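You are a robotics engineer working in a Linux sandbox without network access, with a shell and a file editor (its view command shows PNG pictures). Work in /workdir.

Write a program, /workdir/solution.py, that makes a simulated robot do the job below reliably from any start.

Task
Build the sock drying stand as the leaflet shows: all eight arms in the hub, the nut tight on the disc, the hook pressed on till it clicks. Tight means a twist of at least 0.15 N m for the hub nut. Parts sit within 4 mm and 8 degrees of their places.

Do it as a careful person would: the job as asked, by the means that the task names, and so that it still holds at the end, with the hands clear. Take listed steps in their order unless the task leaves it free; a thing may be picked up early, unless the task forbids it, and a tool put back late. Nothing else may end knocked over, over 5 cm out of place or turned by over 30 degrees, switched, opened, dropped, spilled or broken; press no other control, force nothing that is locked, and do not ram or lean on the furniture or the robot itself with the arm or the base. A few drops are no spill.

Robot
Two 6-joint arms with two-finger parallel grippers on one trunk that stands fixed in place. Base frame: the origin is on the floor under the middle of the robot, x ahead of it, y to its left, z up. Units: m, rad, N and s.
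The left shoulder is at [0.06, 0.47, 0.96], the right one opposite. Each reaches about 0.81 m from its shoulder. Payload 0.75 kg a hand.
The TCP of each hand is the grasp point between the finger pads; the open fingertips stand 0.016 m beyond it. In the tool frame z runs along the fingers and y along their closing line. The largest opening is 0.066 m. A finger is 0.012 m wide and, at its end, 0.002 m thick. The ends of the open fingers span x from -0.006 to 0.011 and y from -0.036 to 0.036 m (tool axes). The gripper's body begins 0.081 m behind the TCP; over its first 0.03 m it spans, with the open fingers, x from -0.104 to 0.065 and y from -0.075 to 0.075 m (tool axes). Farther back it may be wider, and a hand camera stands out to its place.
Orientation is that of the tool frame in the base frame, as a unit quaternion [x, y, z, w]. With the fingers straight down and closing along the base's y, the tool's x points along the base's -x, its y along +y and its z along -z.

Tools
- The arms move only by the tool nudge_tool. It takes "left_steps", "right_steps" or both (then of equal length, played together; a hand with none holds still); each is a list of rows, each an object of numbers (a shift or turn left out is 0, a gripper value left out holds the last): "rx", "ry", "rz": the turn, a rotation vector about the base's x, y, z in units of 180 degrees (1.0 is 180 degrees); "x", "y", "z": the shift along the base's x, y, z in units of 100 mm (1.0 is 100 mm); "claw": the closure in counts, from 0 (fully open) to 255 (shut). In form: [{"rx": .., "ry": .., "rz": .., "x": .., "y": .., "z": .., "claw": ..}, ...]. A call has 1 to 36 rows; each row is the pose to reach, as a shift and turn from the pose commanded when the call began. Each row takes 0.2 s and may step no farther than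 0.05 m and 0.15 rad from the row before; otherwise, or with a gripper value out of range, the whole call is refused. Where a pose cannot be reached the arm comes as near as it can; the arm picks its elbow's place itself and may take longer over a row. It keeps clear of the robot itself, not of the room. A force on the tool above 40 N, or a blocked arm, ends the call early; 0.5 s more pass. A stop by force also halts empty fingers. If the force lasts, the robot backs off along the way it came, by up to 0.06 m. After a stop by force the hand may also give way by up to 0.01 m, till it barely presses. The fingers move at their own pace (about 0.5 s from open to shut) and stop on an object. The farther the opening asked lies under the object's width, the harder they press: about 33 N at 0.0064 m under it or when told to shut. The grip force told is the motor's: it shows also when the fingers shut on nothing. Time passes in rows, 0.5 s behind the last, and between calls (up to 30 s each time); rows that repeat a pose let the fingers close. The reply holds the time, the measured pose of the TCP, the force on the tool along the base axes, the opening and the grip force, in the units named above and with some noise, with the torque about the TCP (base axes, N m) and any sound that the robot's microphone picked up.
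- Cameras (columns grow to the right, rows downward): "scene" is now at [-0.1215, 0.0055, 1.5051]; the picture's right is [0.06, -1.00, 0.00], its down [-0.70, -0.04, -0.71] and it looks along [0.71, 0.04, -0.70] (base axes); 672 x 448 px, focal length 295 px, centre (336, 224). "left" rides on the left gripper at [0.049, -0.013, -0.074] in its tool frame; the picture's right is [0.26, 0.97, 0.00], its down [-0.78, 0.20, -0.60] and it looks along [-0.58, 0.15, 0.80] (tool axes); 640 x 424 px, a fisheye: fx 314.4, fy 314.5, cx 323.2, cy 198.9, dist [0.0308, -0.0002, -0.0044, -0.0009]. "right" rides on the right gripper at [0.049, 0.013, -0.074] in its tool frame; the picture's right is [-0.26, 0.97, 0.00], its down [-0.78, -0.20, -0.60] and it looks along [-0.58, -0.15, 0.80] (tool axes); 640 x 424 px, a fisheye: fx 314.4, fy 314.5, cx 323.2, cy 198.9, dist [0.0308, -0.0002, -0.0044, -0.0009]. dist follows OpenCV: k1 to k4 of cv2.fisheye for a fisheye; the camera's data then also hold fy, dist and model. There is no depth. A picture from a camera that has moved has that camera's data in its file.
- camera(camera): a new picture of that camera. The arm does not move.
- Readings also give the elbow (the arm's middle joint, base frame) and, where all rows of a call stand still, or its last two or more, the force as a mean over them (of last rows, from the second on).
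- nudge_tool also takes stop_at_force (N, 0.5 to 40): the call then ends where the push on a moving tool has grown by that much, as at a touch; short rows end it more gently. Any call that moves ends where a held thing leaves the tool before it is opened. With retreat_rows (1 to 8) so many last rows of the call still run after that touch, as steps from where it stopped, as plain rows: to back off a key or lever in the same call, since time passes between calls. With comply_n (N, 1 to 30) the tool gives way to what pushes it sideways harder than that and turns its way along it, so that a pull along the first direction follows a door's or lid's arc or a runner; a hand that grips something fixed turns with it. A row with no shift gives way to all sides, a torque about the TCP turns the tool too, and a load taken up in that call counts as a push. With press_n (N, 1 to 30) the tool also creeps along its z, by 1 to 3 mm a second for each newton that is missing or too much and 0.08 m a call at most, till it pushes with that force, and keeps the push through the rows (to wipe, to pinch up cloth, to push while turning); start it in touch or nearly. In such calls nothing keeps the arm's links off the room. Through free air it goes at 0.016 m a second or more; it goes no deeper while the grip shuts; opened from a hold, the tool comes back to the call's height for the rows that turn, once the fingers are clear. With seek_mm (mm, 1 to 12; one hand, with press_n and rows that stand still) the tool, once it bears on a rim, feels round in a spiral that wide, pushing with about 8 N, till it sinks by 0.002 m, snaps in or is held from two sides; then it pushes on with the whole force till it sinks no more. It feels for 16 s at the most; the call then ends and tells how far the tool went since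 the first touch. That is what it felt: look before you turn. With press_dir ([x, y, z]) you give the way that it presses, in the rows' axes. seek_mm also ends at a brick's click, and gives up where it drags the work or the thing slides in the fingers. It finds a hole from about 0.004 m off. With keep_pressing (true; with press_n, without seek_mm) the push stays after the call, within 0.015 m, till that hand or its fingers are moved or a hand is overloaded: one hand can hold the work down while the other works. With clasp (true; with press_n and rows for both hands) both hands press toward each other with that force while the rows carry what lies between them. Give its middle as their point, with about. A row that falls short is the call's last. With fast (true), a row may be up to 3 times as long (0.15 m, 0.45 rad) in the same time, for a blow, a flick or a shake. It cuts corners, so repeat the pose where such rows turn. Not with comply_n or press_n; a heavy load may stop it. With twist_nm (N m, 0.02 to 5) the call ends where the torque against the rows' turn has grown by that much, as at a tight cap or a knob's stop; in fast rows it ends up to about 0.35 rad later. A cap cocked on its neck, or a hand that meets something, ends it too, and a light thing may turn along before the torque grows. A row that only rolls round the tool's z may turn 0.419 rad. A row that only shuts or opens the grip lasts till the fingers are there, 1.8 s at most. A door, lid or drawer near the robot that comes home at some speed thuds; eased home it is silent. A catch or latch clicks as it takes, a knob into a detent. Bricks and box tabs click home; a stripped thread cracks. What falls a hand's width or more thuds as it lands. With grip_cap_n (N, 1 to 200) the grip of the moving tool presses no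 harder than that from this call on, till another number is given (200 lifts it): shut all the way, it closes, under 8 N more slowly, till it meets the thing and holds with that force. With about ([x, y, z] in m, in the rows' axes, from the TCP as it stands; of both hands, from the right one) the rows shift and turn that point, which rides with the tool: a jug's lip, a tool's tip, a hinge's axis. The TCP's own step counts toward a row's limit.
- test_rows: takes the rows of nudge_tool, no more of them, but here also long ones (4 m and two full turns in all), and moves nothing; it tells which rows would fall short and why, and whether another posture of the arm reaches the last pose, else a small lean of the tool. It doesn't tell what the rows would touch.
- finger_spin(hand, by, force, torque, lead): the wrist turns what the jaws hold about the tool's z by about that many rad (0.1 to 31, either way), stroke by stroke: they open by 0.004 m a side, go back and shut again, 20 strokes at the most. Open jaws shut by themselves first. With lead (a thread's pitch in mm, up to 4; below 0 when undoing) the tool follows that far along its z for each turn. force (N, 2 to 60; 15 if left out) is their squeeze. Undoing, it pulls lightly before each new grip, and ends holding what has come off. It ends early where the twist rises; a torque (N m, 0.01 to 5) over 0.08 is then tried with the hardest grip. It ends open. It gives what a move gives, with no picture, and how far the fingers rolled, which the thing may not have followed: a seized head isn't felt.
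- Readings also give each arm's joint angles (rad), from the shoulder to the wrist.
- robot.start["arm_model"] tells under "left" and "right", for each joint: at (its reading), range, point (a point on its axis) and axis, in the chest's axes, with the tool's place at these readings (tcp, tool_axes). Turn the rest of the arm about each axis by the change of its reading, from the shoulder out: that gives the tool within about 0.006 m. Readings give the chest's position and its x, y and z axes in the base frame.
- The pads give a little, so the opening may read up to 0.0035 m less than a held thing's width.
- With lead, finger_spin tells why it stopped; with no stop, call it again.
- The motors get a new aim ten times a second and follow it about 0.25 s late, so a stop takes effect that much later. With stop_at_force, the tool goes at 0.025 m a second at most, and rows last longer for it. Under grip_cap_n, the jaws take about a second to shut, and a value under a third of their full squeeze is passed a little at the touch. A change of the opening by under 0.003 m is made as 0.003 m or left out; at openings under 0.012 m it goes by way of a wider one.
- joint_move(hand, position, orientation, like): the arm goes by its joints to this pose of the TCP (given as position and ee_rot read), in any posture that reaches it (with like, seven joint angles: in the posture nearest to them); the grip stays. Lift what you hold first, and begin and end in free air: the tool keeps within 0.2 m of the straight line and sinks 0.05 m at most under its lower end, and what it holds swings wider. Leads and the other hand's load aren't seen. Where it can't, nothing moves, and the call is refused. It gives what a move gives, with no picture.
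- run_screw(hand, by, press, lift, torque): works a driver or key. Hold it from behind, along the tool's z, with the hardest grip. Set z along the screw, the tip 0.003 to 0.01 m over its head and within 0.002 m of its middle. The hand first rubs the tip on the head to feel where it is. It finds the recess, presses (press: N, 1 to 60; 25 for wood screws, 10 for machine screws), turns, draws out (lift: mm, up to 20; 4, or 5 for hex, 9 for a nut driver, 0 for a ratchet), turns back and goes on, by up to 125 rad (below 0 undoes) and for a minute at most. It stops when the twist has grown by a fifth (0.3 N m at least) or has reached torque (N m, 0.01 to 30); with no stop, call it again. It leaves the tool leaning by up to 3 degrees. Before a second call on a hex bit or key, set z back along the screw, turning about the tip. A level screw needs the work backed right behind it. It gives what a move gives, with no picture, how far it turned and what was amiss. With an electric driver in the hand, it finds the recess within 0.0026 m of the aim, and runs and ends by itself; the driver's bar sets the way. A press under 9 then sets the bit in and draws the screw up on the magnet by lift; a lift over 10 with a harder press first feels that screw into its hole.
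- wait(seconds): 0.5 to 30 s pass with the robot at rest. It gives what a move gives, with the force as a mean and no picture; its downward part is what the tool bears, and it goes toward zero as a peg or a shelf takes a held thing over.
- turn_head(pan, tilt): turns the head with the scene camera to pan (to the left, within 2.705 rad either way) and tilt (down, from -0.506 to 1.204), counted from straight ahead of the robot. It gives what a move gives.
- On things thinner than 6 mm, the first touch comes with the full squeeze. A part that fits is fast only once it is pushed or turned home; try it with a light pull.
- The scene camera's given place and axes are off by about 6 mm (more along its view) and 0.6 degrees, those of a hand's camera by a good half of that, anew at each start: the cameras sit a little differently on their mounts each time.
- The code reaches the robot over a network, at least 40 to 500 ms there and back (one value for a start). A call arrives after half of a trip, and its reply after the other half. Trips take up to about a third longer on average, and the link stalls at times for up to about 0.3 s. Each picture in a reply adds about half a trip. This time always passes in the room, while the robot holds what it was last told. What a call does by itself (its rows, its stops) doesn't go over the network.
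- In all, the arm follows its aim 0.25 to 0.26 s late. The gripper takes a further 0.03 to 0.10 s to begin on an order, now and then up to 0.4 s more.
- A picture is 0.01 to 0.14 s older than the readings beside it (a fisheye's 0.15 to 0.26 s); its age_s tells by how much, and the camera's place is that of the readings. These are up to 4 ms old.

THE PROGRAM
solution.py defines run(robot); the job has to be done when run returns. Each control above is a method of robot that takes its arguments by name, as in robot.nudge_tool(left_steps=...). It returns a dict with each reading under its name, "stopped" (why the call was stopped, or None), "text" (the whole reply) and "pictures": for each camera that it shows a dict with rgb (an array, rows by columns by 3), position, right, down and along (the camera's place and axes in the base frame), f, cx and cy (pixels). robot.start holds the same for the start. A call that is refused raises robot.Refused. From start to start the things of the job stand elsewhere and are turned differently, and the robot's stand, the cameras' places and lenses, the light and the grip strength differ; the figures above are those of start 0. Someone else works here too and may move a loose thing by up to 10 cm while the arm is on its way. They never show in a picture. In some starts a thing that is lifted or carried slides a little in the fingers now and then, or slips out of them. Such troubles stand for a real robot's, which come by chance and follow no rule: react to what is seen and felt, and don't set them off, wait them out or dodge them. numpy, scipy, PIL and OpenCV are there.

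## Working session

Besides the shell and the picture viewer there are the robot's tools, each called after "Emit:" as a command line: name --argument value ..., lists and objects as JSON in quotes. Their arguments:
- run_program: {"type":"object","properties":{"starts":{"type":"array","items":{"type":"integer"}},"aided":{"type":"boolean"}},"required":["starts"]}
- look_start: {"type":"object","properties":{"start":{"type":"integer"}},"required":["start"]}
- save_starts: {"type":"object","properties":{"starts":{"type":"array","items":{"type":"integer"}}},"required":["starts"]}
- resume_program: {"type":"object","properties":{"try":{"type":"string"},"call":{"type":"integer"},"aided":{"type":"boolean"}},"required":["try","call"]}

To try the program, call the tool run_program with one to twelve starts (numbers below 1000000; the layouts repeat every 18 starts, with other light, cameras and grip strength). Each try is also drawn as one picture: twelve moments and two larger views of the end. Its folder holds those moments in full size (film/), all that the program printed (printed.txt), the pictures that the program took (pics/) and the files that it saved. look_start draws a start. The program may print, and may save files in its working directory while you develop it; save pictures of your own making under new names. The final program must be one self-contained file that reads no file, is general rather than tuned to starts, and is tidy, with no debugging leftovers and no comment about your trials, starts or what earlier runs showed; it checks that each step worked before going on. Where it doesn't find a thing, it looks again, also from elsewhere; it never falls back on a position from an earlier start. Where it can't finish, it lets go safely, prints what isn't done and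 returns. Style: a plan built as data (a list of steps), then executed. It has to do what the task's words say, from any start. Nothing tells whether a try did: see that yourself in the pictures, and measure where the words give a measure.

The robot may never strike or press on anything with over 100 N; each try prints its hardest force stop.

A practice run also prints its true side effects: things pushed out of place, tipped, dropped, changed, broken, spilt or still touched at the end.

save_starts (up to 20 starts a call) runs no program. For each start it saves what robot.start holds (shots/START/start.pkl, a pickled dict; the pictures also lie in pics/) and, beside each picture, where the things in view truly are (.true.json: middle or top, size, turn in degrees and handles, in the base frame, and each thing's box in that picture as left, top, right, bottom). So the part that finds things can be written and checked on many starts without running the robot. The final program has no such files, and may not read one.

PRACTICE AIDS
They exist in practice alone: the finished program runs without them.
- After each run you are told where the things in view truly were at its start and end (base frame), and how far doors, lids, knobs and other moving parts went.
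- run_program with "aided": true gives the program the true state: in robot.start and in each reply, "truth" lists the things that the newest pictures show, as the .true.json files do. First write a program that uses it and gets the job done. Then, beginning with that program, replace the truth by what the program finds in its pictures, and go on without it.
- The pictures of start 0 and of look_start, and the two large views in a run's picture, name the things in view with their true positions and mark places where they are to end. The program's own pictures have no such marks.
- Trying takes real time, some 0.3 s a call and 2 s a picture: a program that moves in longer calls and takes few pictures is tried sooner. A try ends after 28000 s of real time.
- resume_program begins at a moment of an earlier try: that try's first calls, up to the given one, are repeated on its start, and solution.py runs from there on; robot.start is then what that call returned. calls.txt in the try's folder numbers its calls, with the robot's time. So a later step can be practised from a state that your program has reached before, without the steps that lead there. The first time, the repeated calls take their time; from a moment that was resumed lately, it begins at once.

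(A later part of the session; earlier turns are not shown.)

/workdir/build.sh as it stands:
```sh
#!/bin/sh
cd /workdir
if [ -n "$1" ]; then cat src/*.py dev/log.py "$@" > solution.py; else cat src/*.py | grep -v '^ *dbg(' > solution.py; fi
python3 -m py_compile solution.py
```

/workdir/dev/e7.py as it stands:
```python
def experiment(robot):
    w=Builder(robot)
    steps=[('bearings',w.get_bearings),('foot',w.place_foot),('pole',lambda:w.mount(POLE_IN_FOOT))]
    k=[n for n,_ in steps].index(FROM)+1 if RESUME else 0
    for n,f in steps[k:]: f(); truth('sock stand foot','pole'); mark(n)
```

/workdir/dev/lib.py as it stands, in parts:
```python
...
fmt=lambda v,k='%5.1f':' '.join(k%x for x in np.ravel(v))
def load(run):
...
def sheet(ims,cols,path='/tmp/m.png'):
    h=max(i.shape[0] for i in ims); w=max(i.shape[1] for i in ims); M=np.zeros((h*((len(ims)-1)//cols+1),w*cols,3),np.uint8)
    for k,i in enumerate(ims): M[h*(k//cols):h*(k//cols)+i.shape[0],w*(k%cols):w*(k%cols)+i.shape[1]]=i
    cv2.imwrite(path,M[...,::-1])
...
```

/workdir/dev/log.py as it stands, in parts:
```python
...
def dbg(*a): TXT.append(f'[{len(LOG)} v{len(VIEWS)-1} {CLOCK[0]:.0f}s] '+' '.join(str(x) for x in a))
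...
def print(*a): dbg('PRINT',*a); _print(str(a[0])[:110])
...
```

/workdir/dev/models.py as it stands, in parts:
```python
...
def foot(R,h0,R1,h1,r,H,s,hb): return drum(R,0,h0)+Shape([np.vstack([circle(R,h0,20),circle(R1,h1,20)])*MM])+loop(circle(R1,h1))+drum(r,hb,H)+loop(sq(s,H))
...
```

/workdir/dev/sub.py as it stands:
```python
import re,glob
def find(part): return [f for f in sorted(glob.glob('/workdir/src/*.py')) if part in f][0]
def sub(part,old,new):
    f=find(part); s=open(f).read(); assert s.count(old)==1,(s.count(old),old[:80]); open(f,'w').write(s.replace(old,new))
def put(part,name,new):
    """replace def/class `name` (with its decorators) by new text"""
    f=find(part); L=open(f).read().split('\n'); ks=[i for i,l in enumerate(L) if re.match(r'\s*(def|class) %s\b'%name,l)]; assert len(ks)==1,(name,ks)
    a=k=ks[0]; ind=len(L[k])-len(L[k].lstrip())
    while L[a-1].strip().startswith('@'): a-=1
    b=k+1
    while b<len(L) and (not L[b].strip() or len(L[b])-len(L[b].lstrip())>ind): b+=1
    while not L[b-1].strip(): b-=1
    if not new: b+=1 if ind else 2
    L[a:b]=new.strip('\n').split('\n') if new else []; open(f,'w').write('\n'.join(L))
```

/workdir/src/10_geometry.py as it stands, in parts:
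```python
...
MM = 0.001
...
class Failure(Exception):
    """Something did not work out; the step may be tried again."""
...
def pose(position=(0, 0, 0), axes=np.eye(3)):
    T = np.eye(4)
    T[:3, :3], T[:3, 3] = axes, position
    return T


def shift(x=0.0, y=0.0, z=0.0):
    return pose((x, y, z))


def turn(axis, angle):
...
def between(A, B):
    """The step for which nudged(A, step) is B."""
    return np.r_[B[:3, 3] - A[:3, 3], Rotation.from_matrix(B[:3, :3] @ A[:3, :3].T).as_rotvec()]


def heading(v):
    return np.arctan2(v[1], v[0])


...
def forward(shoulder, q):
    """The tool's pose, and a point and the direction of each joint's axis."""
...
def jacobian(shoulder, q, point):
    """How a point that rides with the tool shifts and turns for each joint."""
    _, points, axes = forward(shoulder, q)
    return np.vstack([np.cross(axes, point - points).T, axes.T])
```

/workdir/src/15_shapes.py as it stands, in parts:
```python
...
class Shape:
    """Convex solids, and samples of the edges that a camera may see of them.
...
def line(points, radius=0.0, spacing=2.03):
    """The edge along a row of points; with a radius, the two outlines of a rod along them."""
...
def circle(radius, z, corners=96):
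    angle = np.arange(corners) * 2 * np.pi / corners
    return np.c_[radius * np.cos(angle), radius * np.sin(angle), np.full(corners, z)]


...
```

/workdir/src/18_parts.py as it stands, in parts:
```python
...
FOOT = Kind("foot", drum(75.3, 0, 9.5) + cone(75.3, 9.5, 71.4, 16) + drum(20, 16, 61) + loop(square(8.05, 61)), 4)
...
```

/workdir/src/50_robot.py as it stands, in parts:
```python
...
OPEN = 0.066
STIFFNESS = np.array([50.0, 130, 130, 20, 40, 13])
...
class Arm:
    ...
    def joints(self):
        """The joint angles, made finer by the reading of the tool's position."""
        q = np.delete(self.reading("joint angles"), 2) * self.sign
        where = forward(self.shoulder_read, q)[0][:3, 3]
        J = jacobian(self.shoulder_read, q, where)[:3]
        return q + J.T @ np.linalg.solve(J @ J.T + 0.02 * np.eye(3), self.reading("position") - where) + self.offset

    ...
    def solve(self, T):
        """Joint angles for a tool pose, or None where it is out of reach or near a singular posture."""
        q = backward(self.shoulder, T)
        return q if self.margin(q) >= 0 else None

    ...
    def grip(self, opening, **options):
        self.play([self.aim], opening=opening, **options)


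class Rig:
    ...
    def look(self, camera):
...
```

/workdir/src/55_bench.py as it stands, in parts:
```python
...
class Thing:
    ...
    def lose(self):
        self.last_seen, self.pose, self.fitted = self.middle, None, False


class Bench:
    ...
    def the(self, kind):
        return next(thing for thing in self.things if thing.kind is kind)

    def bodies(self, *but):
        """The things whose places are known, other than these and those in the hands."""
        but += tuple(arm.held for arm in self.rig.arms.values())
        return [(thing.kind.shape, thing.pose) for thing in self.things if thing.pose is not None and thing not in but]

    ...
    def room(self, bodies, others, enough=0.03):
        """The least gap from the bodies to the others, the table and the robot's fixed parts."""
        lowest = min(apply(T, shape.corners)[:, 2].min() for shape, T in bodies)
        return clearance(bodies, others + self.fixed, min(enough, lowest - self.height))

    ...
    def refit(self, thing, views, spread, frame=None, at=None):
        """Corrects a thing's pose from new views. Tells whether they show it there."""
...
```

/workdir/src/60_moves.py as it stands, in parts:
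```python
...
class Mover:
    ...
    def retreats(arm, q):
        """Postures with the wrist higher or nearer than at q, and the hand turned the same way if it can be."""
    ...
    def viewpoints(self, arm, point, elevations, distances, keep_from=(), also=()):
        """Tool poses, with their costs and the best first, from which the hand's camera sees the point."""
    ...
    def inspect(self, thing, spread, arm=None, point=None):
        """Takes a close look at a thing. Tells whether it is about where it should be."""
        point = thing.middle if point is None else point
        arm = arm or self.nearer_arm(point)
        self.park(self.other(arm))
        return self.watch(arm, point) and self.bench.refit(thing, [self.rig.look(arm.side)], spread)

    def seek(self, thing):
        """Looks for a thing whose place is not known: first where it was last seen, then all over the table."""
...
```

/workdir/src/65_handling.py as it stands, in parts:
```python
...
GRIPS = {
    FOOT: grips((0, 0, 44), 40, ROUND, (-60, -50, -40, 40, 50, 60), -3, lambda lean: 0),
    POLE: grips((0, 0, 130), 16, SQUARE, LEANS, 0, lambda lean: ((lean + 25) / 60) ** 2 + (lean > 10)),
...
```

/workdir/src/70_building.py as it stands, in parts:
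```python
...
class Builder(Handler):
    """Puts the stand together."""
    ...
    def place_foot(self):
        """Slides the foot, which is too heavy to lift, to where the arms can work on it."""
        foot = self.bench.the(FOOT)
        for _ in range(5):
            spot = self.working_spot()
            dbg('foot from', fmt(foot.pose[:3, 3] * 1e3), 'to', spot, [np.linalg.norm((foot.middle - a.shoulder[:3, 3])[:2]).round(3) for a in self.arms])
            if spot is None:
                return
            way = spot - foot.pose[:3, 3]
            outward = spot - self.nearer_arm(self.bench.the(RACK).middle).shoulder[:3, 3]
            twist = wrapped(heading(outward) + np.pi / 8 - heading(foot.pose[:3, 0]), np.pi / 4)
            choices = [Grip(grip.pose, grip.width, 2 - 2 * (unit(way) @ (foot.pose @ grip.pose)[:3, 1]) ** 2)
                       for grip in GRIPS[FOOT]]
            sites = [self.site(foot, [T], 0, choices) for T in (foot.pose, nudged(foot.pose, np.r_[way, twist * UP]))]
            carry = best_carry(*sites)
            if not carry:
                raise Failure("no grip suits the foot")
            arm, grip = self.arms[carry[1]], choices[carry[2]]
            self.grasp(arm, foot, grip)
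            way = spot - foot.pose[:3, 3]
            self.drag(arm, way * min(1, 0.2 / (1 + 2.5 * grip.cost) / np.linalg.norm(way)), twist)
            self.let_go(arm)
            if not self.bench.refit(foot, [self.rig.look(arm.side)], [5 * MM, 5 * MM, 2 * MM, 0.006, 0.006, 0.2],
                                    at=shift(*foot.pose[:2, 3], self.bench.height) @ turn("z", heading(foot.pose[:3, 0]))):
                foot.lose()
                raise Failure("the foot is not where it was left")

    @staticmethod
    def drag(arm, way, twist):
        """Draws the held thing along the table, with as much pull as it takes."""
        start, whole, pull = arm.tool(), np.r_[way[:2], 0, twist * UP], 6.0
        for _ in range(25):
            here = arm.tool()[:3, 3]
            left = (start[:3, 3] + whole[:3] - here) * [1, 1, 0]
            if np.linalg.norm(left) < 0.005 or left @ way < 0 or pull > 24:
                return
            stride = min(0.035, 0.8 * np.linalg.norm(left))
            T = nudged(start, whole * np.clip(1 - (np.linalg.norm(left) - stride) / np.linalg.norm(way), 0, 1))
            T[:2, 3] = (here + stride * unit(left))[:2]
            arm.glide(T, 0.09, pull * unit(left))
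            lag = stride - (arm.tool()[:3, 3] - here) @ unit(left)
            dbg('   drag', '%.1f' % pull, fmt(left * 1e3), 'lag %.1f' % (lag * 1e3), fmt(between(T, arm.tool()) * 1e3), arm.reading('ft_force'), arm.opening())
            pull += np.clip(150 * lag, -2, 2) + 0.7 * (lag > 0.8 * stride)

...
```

View /tmp/m.png

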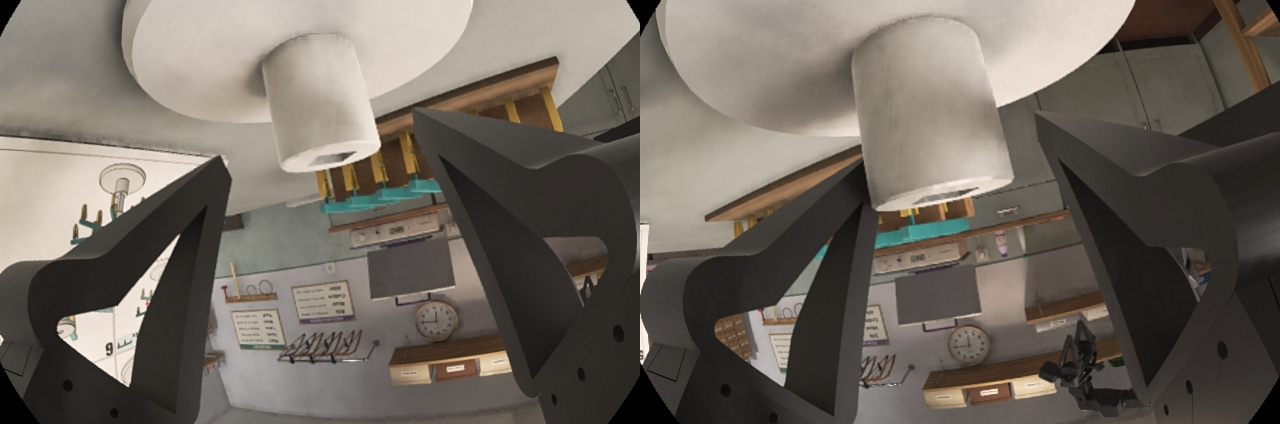

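```bash
cd /workdir && cat > /tmp/p.py <<'EOF'
exec(open('/workdir/dev/sub.py').read())
sub('70','''            if not self.bench.refit(foot, [self.rig.look(arm.side)], [5 * MM, 5 * MM, 2 * MM, 0.006, 0.006, 0.2],
                                    at=shift(*foot.pose[:2, 3], self.bench.height) @ turn("z", heading(foot.pose[:3, 0]))):
                foot.lose()
                raise Failure("the foot is not where it was left")
''','''            foot.pose = shift(*foot.pose[:2, 3], self.bench.height) @ turn("z", heading(foot.pose[:3, 0]))
            if not self.inspect(foot, [9 * MM, 9 * MM, MM, 0.004, 0.004, 0.15], arm):
                foot.lose()
                self.seek(foot)
''')
sub('70','if np.linalg.norm(left) < 0.005 or','if np.linalg.norm(left) < 0.01 or')
sub('70','way * min(1, 0.2 / (1 + 2.5 * grip.cost)','way * min(1, 0.13 / (1 + grip.cost)')
sub('65','(-60, -50, -40, 40, 50, 60), -3,','(-60, -50, -40, 40, 50, 60), 4,')
EOF
python3 /tmp/p.py; ./build.sh dev/state.py dev/e7.py
cat > d.sh <<'EOF'
#!/bin/sh
# d.sh [run glob] [grep -v pattern]
f=$(ls -d /workdir/runs/${1:-*} | tail -1); echo $f; grep -v '^  *[~^]*$' $f/dbg.txt | grep -Ev "${2:-XXXX}" | cut -c1-190 | sed 's/  */ /g'
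EOF
chmod +x d.sh
```

```text
(no output)
```

Emit:
resume_program --try "009_start6" --call 68 --aided true

```text
start 6: the program ran to its end; ended at 183 s after 64 calls; force stops 0; side effects: sa pole is still touched; picture: runs/011_start6/film.png
truly, at the start (base frame, m): sock stand foot middle [0.571, -0.045, 0.768], turned -135.0 degrees; square pole middle [0.638, -0.423, 0.821], turned -77.0 degrees; sock stand hub middle [0.615, -0.351, 0.794], turned -104.0 degrees; peg arm middle [0.417, 0.183, 0.782], turned -80.0 degrees; peg arm middle [0.452, 0.189, 0.782], turned -80.0 degrees; peg arm middle [0.488, 0.195, 0.782], turned -80.0 degrees; peg arm middle [0.523, 0.202, 0.782], turned -80.0 degrees; peg arm middle [0.559, 0.208, 0.782], turned -80.0 degrees; peg arm middle [0.594, 0.214, 0.782], turned -80.0 degrees; peg arm middle [0.63, 0.22, 0.782], turned -80.0 degrees; peg arm middle [0.665, 0.227, 0.782], turned -80.0 degrees; locking disc middle [0.468, -0.353, 0.751], turned 155.0 degrees; hub nut middle [0.369, -0.394, 0.752], turned -21.0 degrees; sock stand hook middle [0.54, -0.337, 0.752], turned 108.0 degrees
truly, at the end (base frame, m): sock stand foot middle [0.379, -0.01, 0.768], turned -118.0 degrees; square pole middle [0.379, -0.01, 0.886], turned -29.0 degrees; sock stand hub middle [0.614, -0.351, 0.794], turned -104.0 degrees; peg arm middle [0.417, 0.183, 0.782], turned -80.0 degrees; peg arm middle [0.452, 0.189, 0.782], turned -80.0 degrees; peg arm middle [0.488, 0.195, 0.782], turned -80.0 degrees; peg arm middle [0.523, 0.202, 0.782], turned -80.0 degrees; peg arm middle [0.559, 0.208, 0.782], turned -80.0 degrees; peg arm middle [0.594, 0.214, 0.782], turned -80.0 degrees; peg arm middle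 [0.63, 0.22, 0.782], turned -80.0 degrees; peg arm middle [0.665, 0.227, 0.782], turned -80.0 degrees; locking disc middle [0.467, -0.353, 0.751], turned 155.0 degrees; hub nut middle [0.369, -0.394, 0.752], turned -21.0 degrees; arm board middle [0.542, 0.201, 0.769], turned -80.0 degrees
Looking from elsewhere, as the right arm has no clear way.
Looking from elsewhere, as the right arm has no clear way.
Looking from elsewhere, as the right arm has no clear way.
Looking from elsewhere, as the right arm has no clear way.
Looking from elsewhere, as the right arm has no clear way.
Looking from elsewhere, as the right arm has no clear way.
797, in <lambda>
    steps=[('bearings',w.get_bearings),('foot',w.place_foot),('pole',lambda:w.mount(POLE_IN_FOOT))]
                                                                            ~~~~~~~^^^^^^^^^^^^^^
  File "solution.py", line 1719, in mount
    self.push_home(arm, joint, home)
    ~~~~~~~~~~~~~~^^^^^^^^^^^^^^^^^^
  File "solution.py", line 1702, in push_home
    raise Failure(f"the {joint.part.name} does not find its way in")
<run_path>.Failure: the pole does not find its way in
```

```bash
cd /workdir && ./d.sh
```

```text
/workdir/runs/011_start6
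[0 v-1 0s] foot from 570.8 -49.5 734.3 to [0.38 0. 0.7352] [0.729, 0.662]
[0 v-1 0s] grasp foot right lean 50 x up -0.77 cost 0.0
[0 v-1 0s] travel right [0, 1] 0.48 0.88 1.28 1.16 0.66 -1.66 room 30 16
[2 v0 89s] refit foot m 0.63 s 143 -0.8 3.1 -0.7 -3.3 -13.6 0.6 
[3 v0 90s] settle -0.8 1.4 -1.1 -4.7 -8.7 7.0 | trim 4 2 -1 -2 -4 -9
[4 v0 91s] settle -1.8 1.7 0.7 3.8 3.2 3.3 | trim 6 0 2 4 -2 -12
[5 v0 92s] settle -0.6 -1.2 -0.9 -6.3 2.8 0.6 | trim 5 0 2 -6 2 -4
[6 v0 93s] settle 2.9 1.9 0.2 6.6 -5.2 -3.5 | trim 4 6 -9 1 0 -7
[7 v0 94s] settle -0.6 -0.5 0.3 -1.9 -0.5 -0.1 | trim 4 3 -4 1 -1 -9
[8 v0 96s] shut 0.0395 33.1 1.6 -0.1 -0.2 3.0 -0.5 -1.3
[9 v0 97s] drag 6.0 -126.1 30.8 0.0 lag 10.5 8.1 -11.0 -3.7 -3.8 1.7 -17.4 [18.4 1.3 -0.1] 0.0398
[10 v0 98s] drag 7.6 -100.2 33.5 0.0 lag 1.6 -0.3 -5.7 -8.5 -11.3 6.6 4.4 [18.2 -0.2 -1.1] 0.0398
[11 v0 100s] drag 7.8 -66.8 28.1 0.0 lag -5.1 -6.5 -2.4 -10.9 -13.1 16.9 14.7 [16.5 -1.9 -1.6] 0.039
[12 v0 101s] drag 7.0 -28.0 16.9 0.0 lag -14.0 -14.2 3.5 -10.9 -16.9 14.1 40.7 [ 8.5 -1.3 -2.9] 0.0361
[14 v0 104s] PRINT Looking from elsewhere, as the right arm has no clear way.
[14 v0 104s] PRINT Looking from elsewhere, as the right arm has no clear way.
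[14 v0 104s] PRINT Looking from elsewhere, as the right arm has no clear way.
[14 v0 104s] travel right [0, 1] 0.70 0.44 1.39 0.23 1.04 -2.22 room 30 30
[16 v1 106s] travel right [0, 1] 1.08 0.48 1.32 -0.32 1.19 -0.34 room 30 30
[18 v2 109s] travel right [0, 1] 1.36 0.79 0.78 -0.70 1.60 -2.34 room 30 30
[20 v3 114s] search foot m 0.58 s 418 431.4 -28.2 735.9
[20 v3 114s] foot from 431.4 -28.2 735.9 to [ 0.38 -0.005 0.7352] [0.622, 0.578]
[20 v3 114s] grasp foot right lean 50 x up -0.77 cost 0.3
[20 v3 114s] travel right [0, 9, 1] 0.61 0.67 1.71 1.40 0.65 -2.05 room 30 16
[22 v4 121s] refit foot m 0.64 s 142 -2.1 -0.8 -3.9 -6.0 16.4 -0.8 
[23 v4 122s] settle -2.1 1.2 -1.1 -1.2 -9.7 10.9 | trim 5 1 2 5 -2 -17
[24 v4 123s] settle -1.7 0.8 -0.4 1.6 1.1 -0.9 | trim 8 1 5 8 -2 -18
[25 v4 124s] settle 0.6 -0.4 0.1 5.2 -0.7 -4.7 | trim 6 2 4 9 -0 -17
[26 v4 125s] settle 1.5 2.2 0.8 1.6 -0.1 -2.7 | trim 6 2 -3 5 -1 -8
[27 v4 126s] settle 1.2 -0.6 -0.2 -6.1 -4.3 -2.8 | trim 4 3 -6 -2 -2 -4
[28 v4 127s] settle 0.1 -0.2 0.5 2.6 -0.9 -0.8 | trim 4 3 -6 -1 1 -5
[29 v4 128s] shut 0.0395 33.2 0.4 0.1 -0.7 -3.2 -0.2 -0.7
[30 v4 130s] drag 6.0 -49.4 24.0 0.0 lag 20.0 16.5 -11.6 -2.0 -0.6 -4.5 -28.0 [18. -2.6 -3.4] 0.0398
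[31 v4 131s] drag 8.0 -34.4 20.3 0.0 lag 0.1 -2.1 -3.9 -6.3 -5.0 4.4 12.6 [15.8 1.1 -3.3] 0.0398
[33 v4 133s] PRINT Looking from elsewhere, as the right arm has no clear way.
[33 v4 133s] PRINT Looking from elsewhere, as the right arm has no clear way.
[33 v4 133s] PRINT Looking from elsewhere, as the right arm has no clear way.
[33 v4 133s] travel right [0, 1] 0.75 0.46 1.33 0.25 1.25 -0.90 room 30 30
[35 v5 136s] travel right [0, 1] 1.35 0.53 1.36 -0.61 1.29 -0.74 room 30 30
[37 v6 138s] travel right [0, 1] 0.63 0.81 0.58 0.34 1.71 -2.93 room 30 30
[39 v7 143s] search foot m 0.44 s 337 379.9 -14.6 736.1
[39 v7 143s] foot from 379.9 -14.6 736.1 to None [0.581, 0.557]
[39 v7 143s] TRUTH sock stand foot [0.379, -0.01, 0.768] -118.0 0 [0.738, 0.799]
[39 v7 143s] MARK foot
[39 v7 143s] fetch pole (0.4805288997724635, 1, 60, [0, 3])
[39 v7 143s] grasp pole right lean 20 x up 0.34 cost 0.0
[39 v7 143s] travel right [0, 5, 1] 0.22 0.89 0.68 -0.34 1.57 -1.58 room 30 25
[41 v8 148s] refit pole m 0.55 s 57 -0.1 -0.4 -1.3 -3.9 4.3 -2.3 
[42 v8 150s] settle -0.5 1.3 1.5 3.4 0.1 -0.5 | trim 1 -3 -1 3 3 1
[43 v8 150s] settle -0.3 -0.5 -2.8 0.3 2.4 4.6 | trim 1 -3 7 4 -3 -3
[44 v8 151s] settle 0.2 0.4 1.0 6.0 -1.7 4.0 | trim 0 -8 11 7 -7 -6
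[45 v8 152s] shut 0.0148 33.1 0.6 -0.9 -2.1 -7.9 -2.7 -0.6
[47 v9 154s] refit pole m 0.50 s 42 -0.3 1.8 2.4 12.8 1.0 -4.7 
[47 v9 154s] travel right [0, 3, 10, 1] 1.09 0.79 0.77 -0.36 1.59 -1.53 room 13 18
[49 v10 160s] refit pole m 0.53 s 44 0.1 -0.3 0.5 -1.3 -0.9 -1.0 
[49 v10 160s] refit foot m 0.57 s 84 -0.7 2.1 -3.2 4.0 2.5 -0.3 
[50 v10 161s] settle -0.1 2.9 -3.3 6.0 9.3 3.2 | trim -4 10 -25 11 13 -13
[51 v10 162s] settle -0.3 -0.0 0.6 -7.4 -0.1 2.1 | trim -1 13 -25 7 18 -15
[52 v11 162s] refit pole m 0.59 s 48 -0.3 0.1 0.1 1.0 1.9 0.9 
[52 v11 162s] refit foot m 0.57 s 93 0.1 -0.7 1.6 -2.0 3.3 -5.4 
[52 v11 162s] settle 0.3 -0.7 1.1 -10.3 1.3 -4.2 | trim -1 13 -25 7 18 -15
[53 v11 163s] settle 1.1 1.4 2.3 -2.9 -1.4 -2.1 | trim -1 10 -25 6 14 -13
[54 v11 164s] settle 0.2 1.7 2.4 -4.0 -1.6 -0.5 | trim 1 10 -25 5 10 -11
[55 v11 164s] settle 0.4 1.1 2.8 -5.2 -3.2 0.2 | trim 1 8 -22 4 4 -10
[56 v11 165s] settle 0.1 0.7 3.0 -5.2 -3.9 -7.7 | trim 2 3 -21 4 6 -4
[57 v11 166s] settle -0.2 0.5 3.0 -9.4 -1.6 -2.3 | trim 2 2 -25 5 14 -6
[58 v11 167s] settle -0.1 0.7 0.8 -12.3 -0.0 -0.6 | trim 2 3 -25 6 16 -9
[59 v11 169s] offset 1.1 -0.1 46.0 8.5 -0.7 -10.7 [ -8. -13.6 -0.9]
[60 v11 172s] offset 2.5 1.4 45.6 9.7 -5.1 -9.3 [-1.1 -3.4 2.7]
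[61 v11 175s] offset 2.4 1.1 44.5 6.1 -7.1 -4.4 [3.3 7.1 6.2]
[62 v11 178s] offset 2.8 0.5 43.9 5.0 -4.8 -4.3 [-1.2 -1.9 1.1]
[63 v11 182s] offset 0.7 1.2 43.2 3.4 0.6 -5.4 [-3. -7.1 -0.7]
[64 v11 182s] Traceback (most recent call last):
 File "solution.py", line 1790, in run
 try: experiment(robot)
 File "solution.py", line 1799, in experiment
 for n,f in steps[k:]: f(); truth('sock stand foot','pole'); mark(n)
 File "solution.py", line 1797, in <lambda>
 steps=[('bearings',w.get_bearings),('foot',w.place_foot),('pole',lambda:w.mount(POLE_IN_FOOT))]
 File "solution.py", line 1719, in mount
 self.push_home(arm, joint, home)
 File "solution.py", line 1702, in push_home
 raise Failure(f"the {joint.part.name} does not find its way in")
<run_path>.Failure: the pole does not find its way in

[64 v11 182s] MARK end
[64 v11 182s] cpu 5.485547445 wall 100.34278702735901
```

```bash
cd /workdir && cat > dev/calls.py <<'EOF'
exec(open('/workdir/dev/lib.py').read())
L,V,D=load(sys.argv[1]+'*'); a,b=map(int,sys.argv[2:4]); q0=None
for k in range(a-1,b):
    c=L[k]
    if 'aim' not in c: continue
    S=D['cal'][c['side']][2]
    if q0 is None: q0=c['q']; T0=forward(S,q0)[0]
    r=c['r']; print(k+1,'aim',fmt((c['aim']+c['sag']-q0)*1e3,'%4.0f'),'| q',fmt((c['q']-q0)*1e3,'%4.0f'),'| lag',fmt((c['aim']+c['sag']-c['q'])*1e3,'%3.0f'),'| tool',fmt(between(T0,forward(S,c['q'])[0])[:3]*1e3),'| cmd-tool',fmt(between(forward(S,c['q'])[0],forward(S,c['aim']+c['sag'])[0])[:3]*1e3,'%4.1f'),'F',fmt(r[c['side']+'_ft_force'],'%.0f'))
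EOF
python3 dev/calls.py 011 50 64; python3 dev/calls.py 011 32 48 | cut -d'|' -f3,5
cat > /tmp/t.py <<'EOF'
exec(open('/workdir/dev/lib.py').read())
L,V,D=load('011_start6')
sheet([v.rgb for v in V[8:]],2)
EOF
python3 /tmp/t.py
```

```text
50 aim   -8   20  -19   13   11   -7 | q    0    0    0    0    0    0 | lag  -8  20 -19  13  11  -7 | tool   0.0   0.0   0.0 | cmd-tool  1.9 -0.4 -6.2 F 1 4 2
51 aim  -11   24  -17   24   -1  -22 | q   -6    2    6   14  -17   -2 | lag  -5  22 -22   9  16 -20 | tool   1.4   1.2  -3.9 | cmd-tool  1.0 -0.4 -6.4 F 1 2 2
53 aim  -11   24  -11   18    5  -10 | q   -6    5    5   13  -11   -2 | lag  -5  20 -16   4  16  -8 | tool   1.0   0.0  -5.0 | cmd-tool  1.4 -1.8 -6.4 F -1 -2 1
54 aim  -11   24  -11   16   -4   -7 | q   -8    5    6   14  -12   -2 | lag  -3  20 -17   3   8  -5 | tool   1.9  -0.4  -5.2 | cmd-tool  1.5  0.1 -6.2 F 0 2 2
55 aim  -11   24  -11   22   -9   -7 | q   -8    7    2   16  -11   -2 | lag  -3  18 -13   6   2  -5 | tool   1.9   0.0  -5.6 | cmd-tool  1.0  1.0 -6.3 F -6 -11 -1
56 aim  -11    0  -11   23  -10  -19 | q   -9    7    2   16  -14  -10 | lag  -2  -7 -13   6   4  -9 | tool   2.3   0.5  -5.8 | cmd-tool  1.0  1.7  7.3 F 6 11 1
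57 aim  -11   -5  -11   24   -5   -3 | q   -9    2   11   16  -21   -2 | lag  -2  -8 -22   7  16  -1 | tool   2.3   0.1  -5.8 | cmd-tool  0.4  1.2 10.3 F 7 12 -1
58 aim  -11  -11   -6   25   -3   -4 | q   -9   -4   16   16  -21    0 | lag  -2  -7 -21   8  18  -4 | tool   2.0  -0.4  -3.6 | cmd-tool -0.1  0.8  9.4 F 7 15 -0
59 aim    1   34  -32   15   -1    1 | q   -9   11   -8   14   -7    7 | lag  10  23 -25   1   6  -6 | tool   2.9   0.6  -4.8 | cmd-tool -3.2  5.8 -5.3 F -8 -14 -1
60 aim   -3   34  -32   16   -3   -4 | q   -8   16  -16   11   -7    7 | lag   5  17 -16   5   4 -11 | tool   3.7   2.0  -5.2 | cmd-tool -2.4  3.7 -5.0 F -1 -3 3
61 aim   -3   33  -32   16   -3   -4 | q   -6   17  -12    7  -10    5 | lag   3  17 -20   9   7  -9 | tool   3.4   2.1  -6.3 | cmd-tool -1.9  3.5 -3.9 F 3 7 6
62 aim   -3   33  -32   17   -3   -4 | q   -8   19  -14    9   -9    2 | lag   5  15 -18   8   6  -6 | tool   4.2   1.6  -6.8 | cmd-tool -2.7  4.0 -3.4 F -1 -2 1
63 aim   -3   33  -32   17   -3   -4 | q   -7   24  -23   13   -1    2 | lag   3   9 -10   4  -2  -6 | tool   2.7   2.5  -7.5 | cmd-tool -1.3  3.1 -2.6 F -3 -7 -1
64 aim    1   10  -97   15   64  -34 | q   -7   24  -77   13   58  -21 | lag   7 -14 -20   2   6 -13 | tool   2.1   1.4   9.0 | cmd-tool -2.5  5.0 13.5 F 1 1 -5
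 lag   5   5 -10  -3  -4  -1 | cmd-tool -0.2  2.9 -0.6 F 0 -0 1
 lag   2 -13   3   6   0  -5 | cmd-tool  0.3  1.5  6.2 F 5 5 -6
 lag  13 -12 -15  -9   5   5 | cmd-tool -1.8  5.2 10.3 F 2 -0 -4
 lag   5  11   4  -4   5  -2 | cmd-tool -2.2 -1.4 -6.1 F 0 -1 2
 lag   2  21 -31   4  16  -7 | cmd-tool  0.4  2.1 -2.2 F -13 -10 -4
 lag  -1   5   5   4   3  -5 | cmd-tool -2.0  0.1 -4.8 F -5 -1 1
 lag  -3   7   8   5   1  -5 | cmd-tool -2.3 -1.1 -6.7 F -6 -1 1
 lag  -3   6  15   6  -5   3 | cmd-tool -3.1 -1.3 -8.5 F 1 -0 3
 lag  -4   2  19   5  -9 -12 | cmd-tool -2.8 -1.6 -7.2 F -0 1 3
 lag  -3   3  13   8   1 -12 | cmd-tool -3.5 -1.1 -6.2 F 1 1 6
 lag  -2 -16  -7   4  13 -10 | cmd-tool -0.6 -0.2 10.9 F 15 3 -1
 lag   1  20  -9   4   2  -9 | cmd-tool -0.5  1.3 -8.8 F 0 1 2
```

View /tmp/m.png

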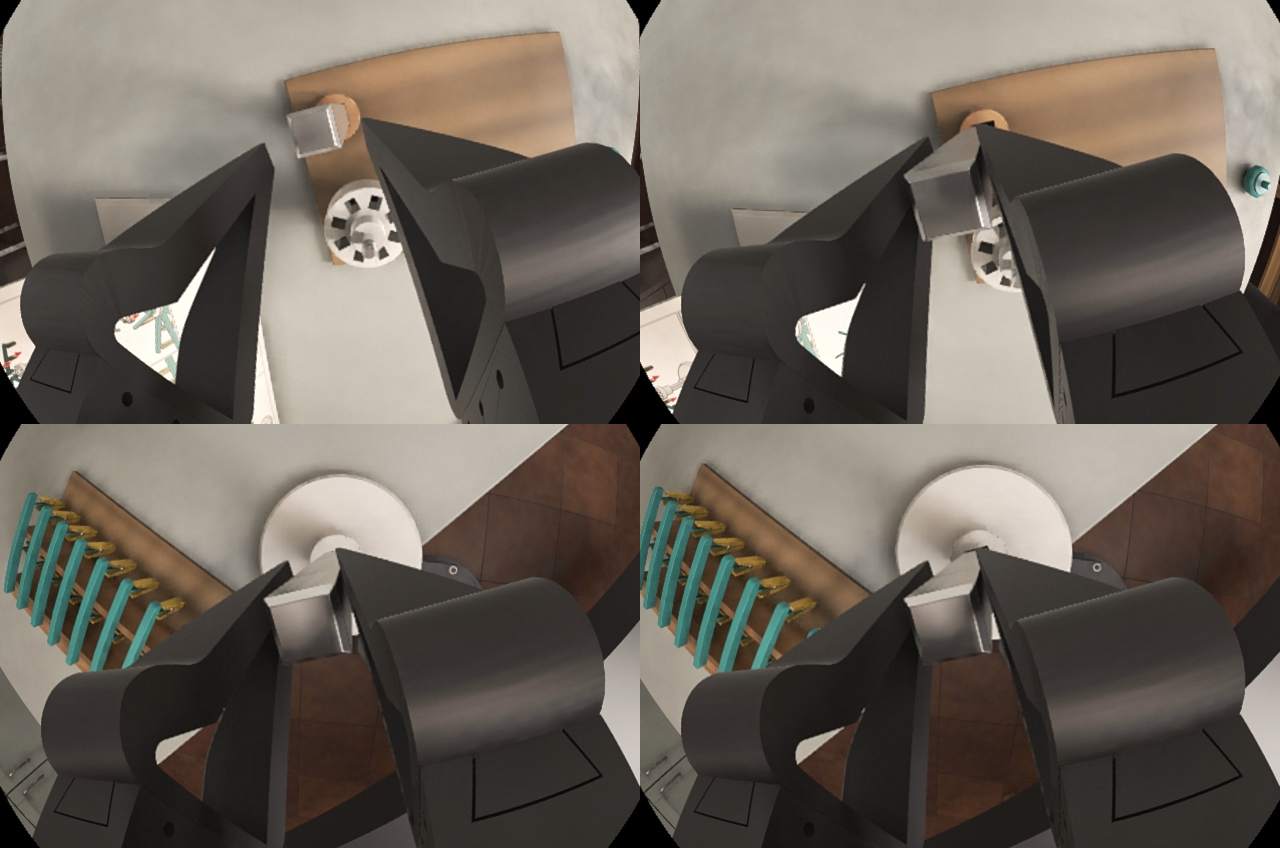

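```bash
cd /workdir && cat > /tmp/t.py <<'EOF'
exec(open('/workdir/dev/lib.py').read())
import matplotlib; matplotlib.use('Agg'); import matplotlib.pyplot as plt
EOF
python3 /tmp/t.py 2>&1 | tail -1
cat >> dev/lib.py <<'EOF'
def plot(sets,title='',size=(400,300),lines=False):
    im=np.full((size[1],size[0],3),255,np.uint8); A=np.vstack([np.c_[x,y] for x,y in sets if len(x)]); lo,hi=A.min(0),A.max(0); pad=(hi-lo)*0.08+1e-9; lo-=pad; hi+=pad
    P=lambda x,y:(int((x-lo[0])/(hi[0]-lo[0])*size[0]),int((hi[1]-y)/(hi[1]-lo[1])*size[1]))
    for d in (0,1):
        st=10**np.floor(np.log10((hi[d]-lo[d])/4)); st*=5 if (hi[d]-lo[d])/st>20 else 2 if (hi[d]-lo[d])/st>9 else 1
        for v in np.arange(np.ceil(lo[d]/st),hi[d]/st)*st:
            a,b=(P(v,lo[1]),P(v,hi[1])) if d==0 else (P(lo[0],v),P(hi[0],v)); cv2.line(im,a,b,(220,220,220)); cv2.putText(im,'%g'%round(v,6),(a[0]+1,a[1]-3),0,0.35,(0,0,0))
    for (x,y),c in zip(sets,itertools.cycle([(255,0,0),(0,150,0),(0,0,255),(200,150,0),(200,0,200),(0,170,170),(0,0,0),(130,130,130)])):
        for p in zip(x,y): cv2.circle(im,P(*p),2,c,-1)
        if lines: cv2.polylines(im,[np.array([P(*p) for p in zip(x,y)])],False,c)
    cv2.putText(im,title,(40,14),0,0.5,(0,0,0)); return im
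EOF
cat > /tmp/t.py <<'EOF'
exec(open('/workdir/dev/lib.py').read())
sets=[]
for runs,side in ((['009_start6','011_start6'],'right'),(['009_start6'],'left'),(['007_start3'],'left'),(['007_start3'],'right'),(['007_start8'],'left'),(['007_start8'],'right')):
    rows=[]
    for run in runs:
        d=pickle.load(open(f'/workdir/runs/{run}/log.pkl','rb'))
        for c in d['log']:
            if c.get('side')!=side or 'aim' not in c or c['r'][side+'_grip_force']>5: continue
            q=c['q']; T,P,A=forward(np.eye(4),q); F=np.array(c['r'][side+'_ft_force']); M=np.array(c['r'][side+'_wrist_torque'])
            tau=-np.r_[F@jacobian(np.eye(4),q,P[4])[:3,:3],A[3:]@M]
            rows.append(np.r_[tau,(c['aim']+c['sag']-q)*1e3,c['sag']*STIFFNESS])
    sets.append(np.array(rows))
sheet([plot([(s[:,12+j] if j else s[:,13],s[:,j]) for s in sets],f'tau{j+1} vs gravity') for j in range(3)]+[plot([(s[:,j],s[:,6+j]) for s in sets],f'lag{j+1} vs tau') for j in range(6)],3)
EOF
python3 /tmp/t.py
```

```text
ModuleNotFoundError: No module named 'matplotlib'
```

View /tmp/m.png

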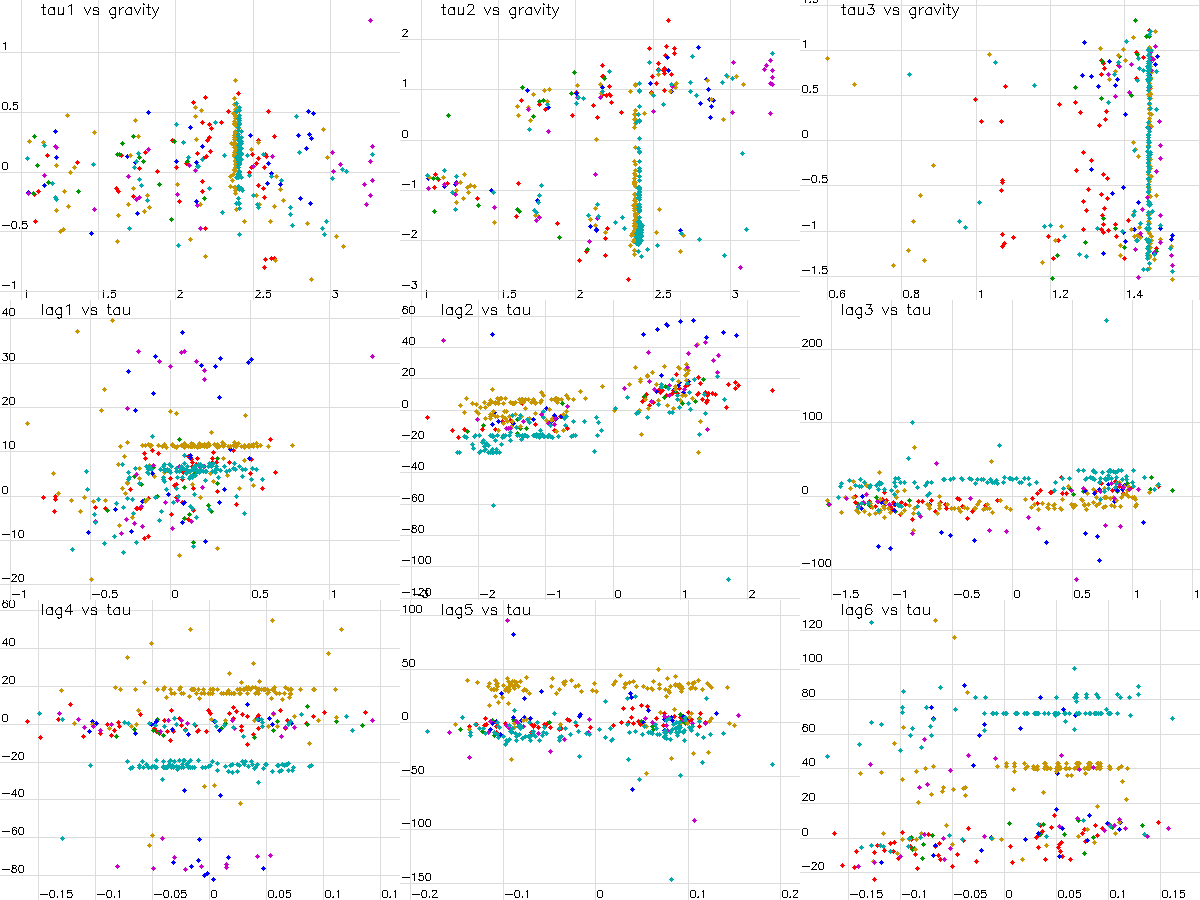

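```bash
cd /workdir && cat >> dev/lib.py <<'EOF'
def world(run,mark='end',call=None):
    d=pickle.load(open(glob.glob(f'/workdir/runs/{run}*/log.pkl')[0],'rb')); S=d['dump']['marks'][mark]
    class R: start=S['start']; Refused=KeyError
    w=Builder(R); w.rig.readings=S['readings']; w.rig.head_mount=S['head']; b=w.bench; b.height,b.rim=S['height'],S['rim']; b.table_edge=Shape([],S['edge'].astype(float))
    for t,e in zip(b.things,S['things']): t.__dict__.update(e)
    for a,e in zip(w.arms,S['arms']): a.__dict__.update(e); a.held=None if e['held'] is None else b.things[e['held']]
    if call: w.rig.readings=next(c['r'] for c in d['log'][call-1::-1] if 'left_position' in c['r'])
    return w
EOF
cat > /tmp/t.py <<'EOF'
exec(open('/workdir/dev/lib.py').read())
w=world('011','foot',33); a=w.arms[1]; f=w.bench.the(FOOT); others=w.bench.bodies()
print(a.joints(), w.room(a,a.joints(),OPEN,others))
for c,T in itertools.islice(w.viewpoints(a,f.middle,(60,45,75,30),(0.17,0.22,0.3)),0,12,4):
    q=a.solve(T); print(c,q,w.room(a,q,OPEN,others))
    print([round(w.room(a,x,OPEN,others)*1e3) for x in np.linspace(a.joints(),q,10)])
for r in w.retreats(a,a.joints()): print(r,[round(w.room(a,x,OPEN,others)*1e3) for x in np.linspace(a.joints(),r,10)])
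EOF
python3 /tmp/t.py
```

```text
[ 0.7012  0.6401  1.8143  1.5235  0.5948 -2.1207] 0.012106930618020227
0.31256195214371424 [ 0.8306  0.562   1.4977  0.3509  0.842  -2.459 ] 0.03
[12, 8, 4, 11, 15, 21, 25, 25, 30, 30]
0.40328213572146543 [ 0.8578  0.6142  1.3732  0.2471  0.9477 -0.5858] 0.03
[12, 8, 1, 0, 4, 7, 9, 17, 27, 30]
0.480457422497977 [ 0.8926  0.5763  1.4413  0.1695  0.8632 -0.2585] 0.03
[12, 9, -1, -4, -1, 3, 8, 15, 25, 30]
[ 0.7012  0.5199  1.8153  1.5235  0.6004 -2.1207] [12, 10, 10, 12, 13, 16, 22, 27, 30, 30]
[ 0.7012  0.3603  1.8818  1.5235  0.6048 -2.1207] [12, 11, 16, 22, 30, 30, 30, 30, 30, 30]
[ 0.7012  0.1155  1.9712  1.5235  0.6122 -2.1207] [12, 16, 30, 30, 30, 30, 30, 30, 30, 30]
[ 0.7012 -0.1926  2.0081  1.5235  0.625  -2.1207] [12, 22, 30, 30, 30, 30, 30, 30, 30, 30]
[ 0.7012 -0.4272  1.9464  1.5235  0.639  -2.1207] [12, 30, 30, 30, 30, 30, 30, 30, 30, 30]
[ 0.7012  0.2472  2.3281  1.5235  0.5891 -2.1207] [12, 14, 19, 29, 30, 30, 30, 30, 30, 30]
[ 0.7012 -0.2486  2.431   1.5235  0.6076 -2.1207] [12, 23, 30, 30, 30, 30, 30, 30, 30, 30]
```

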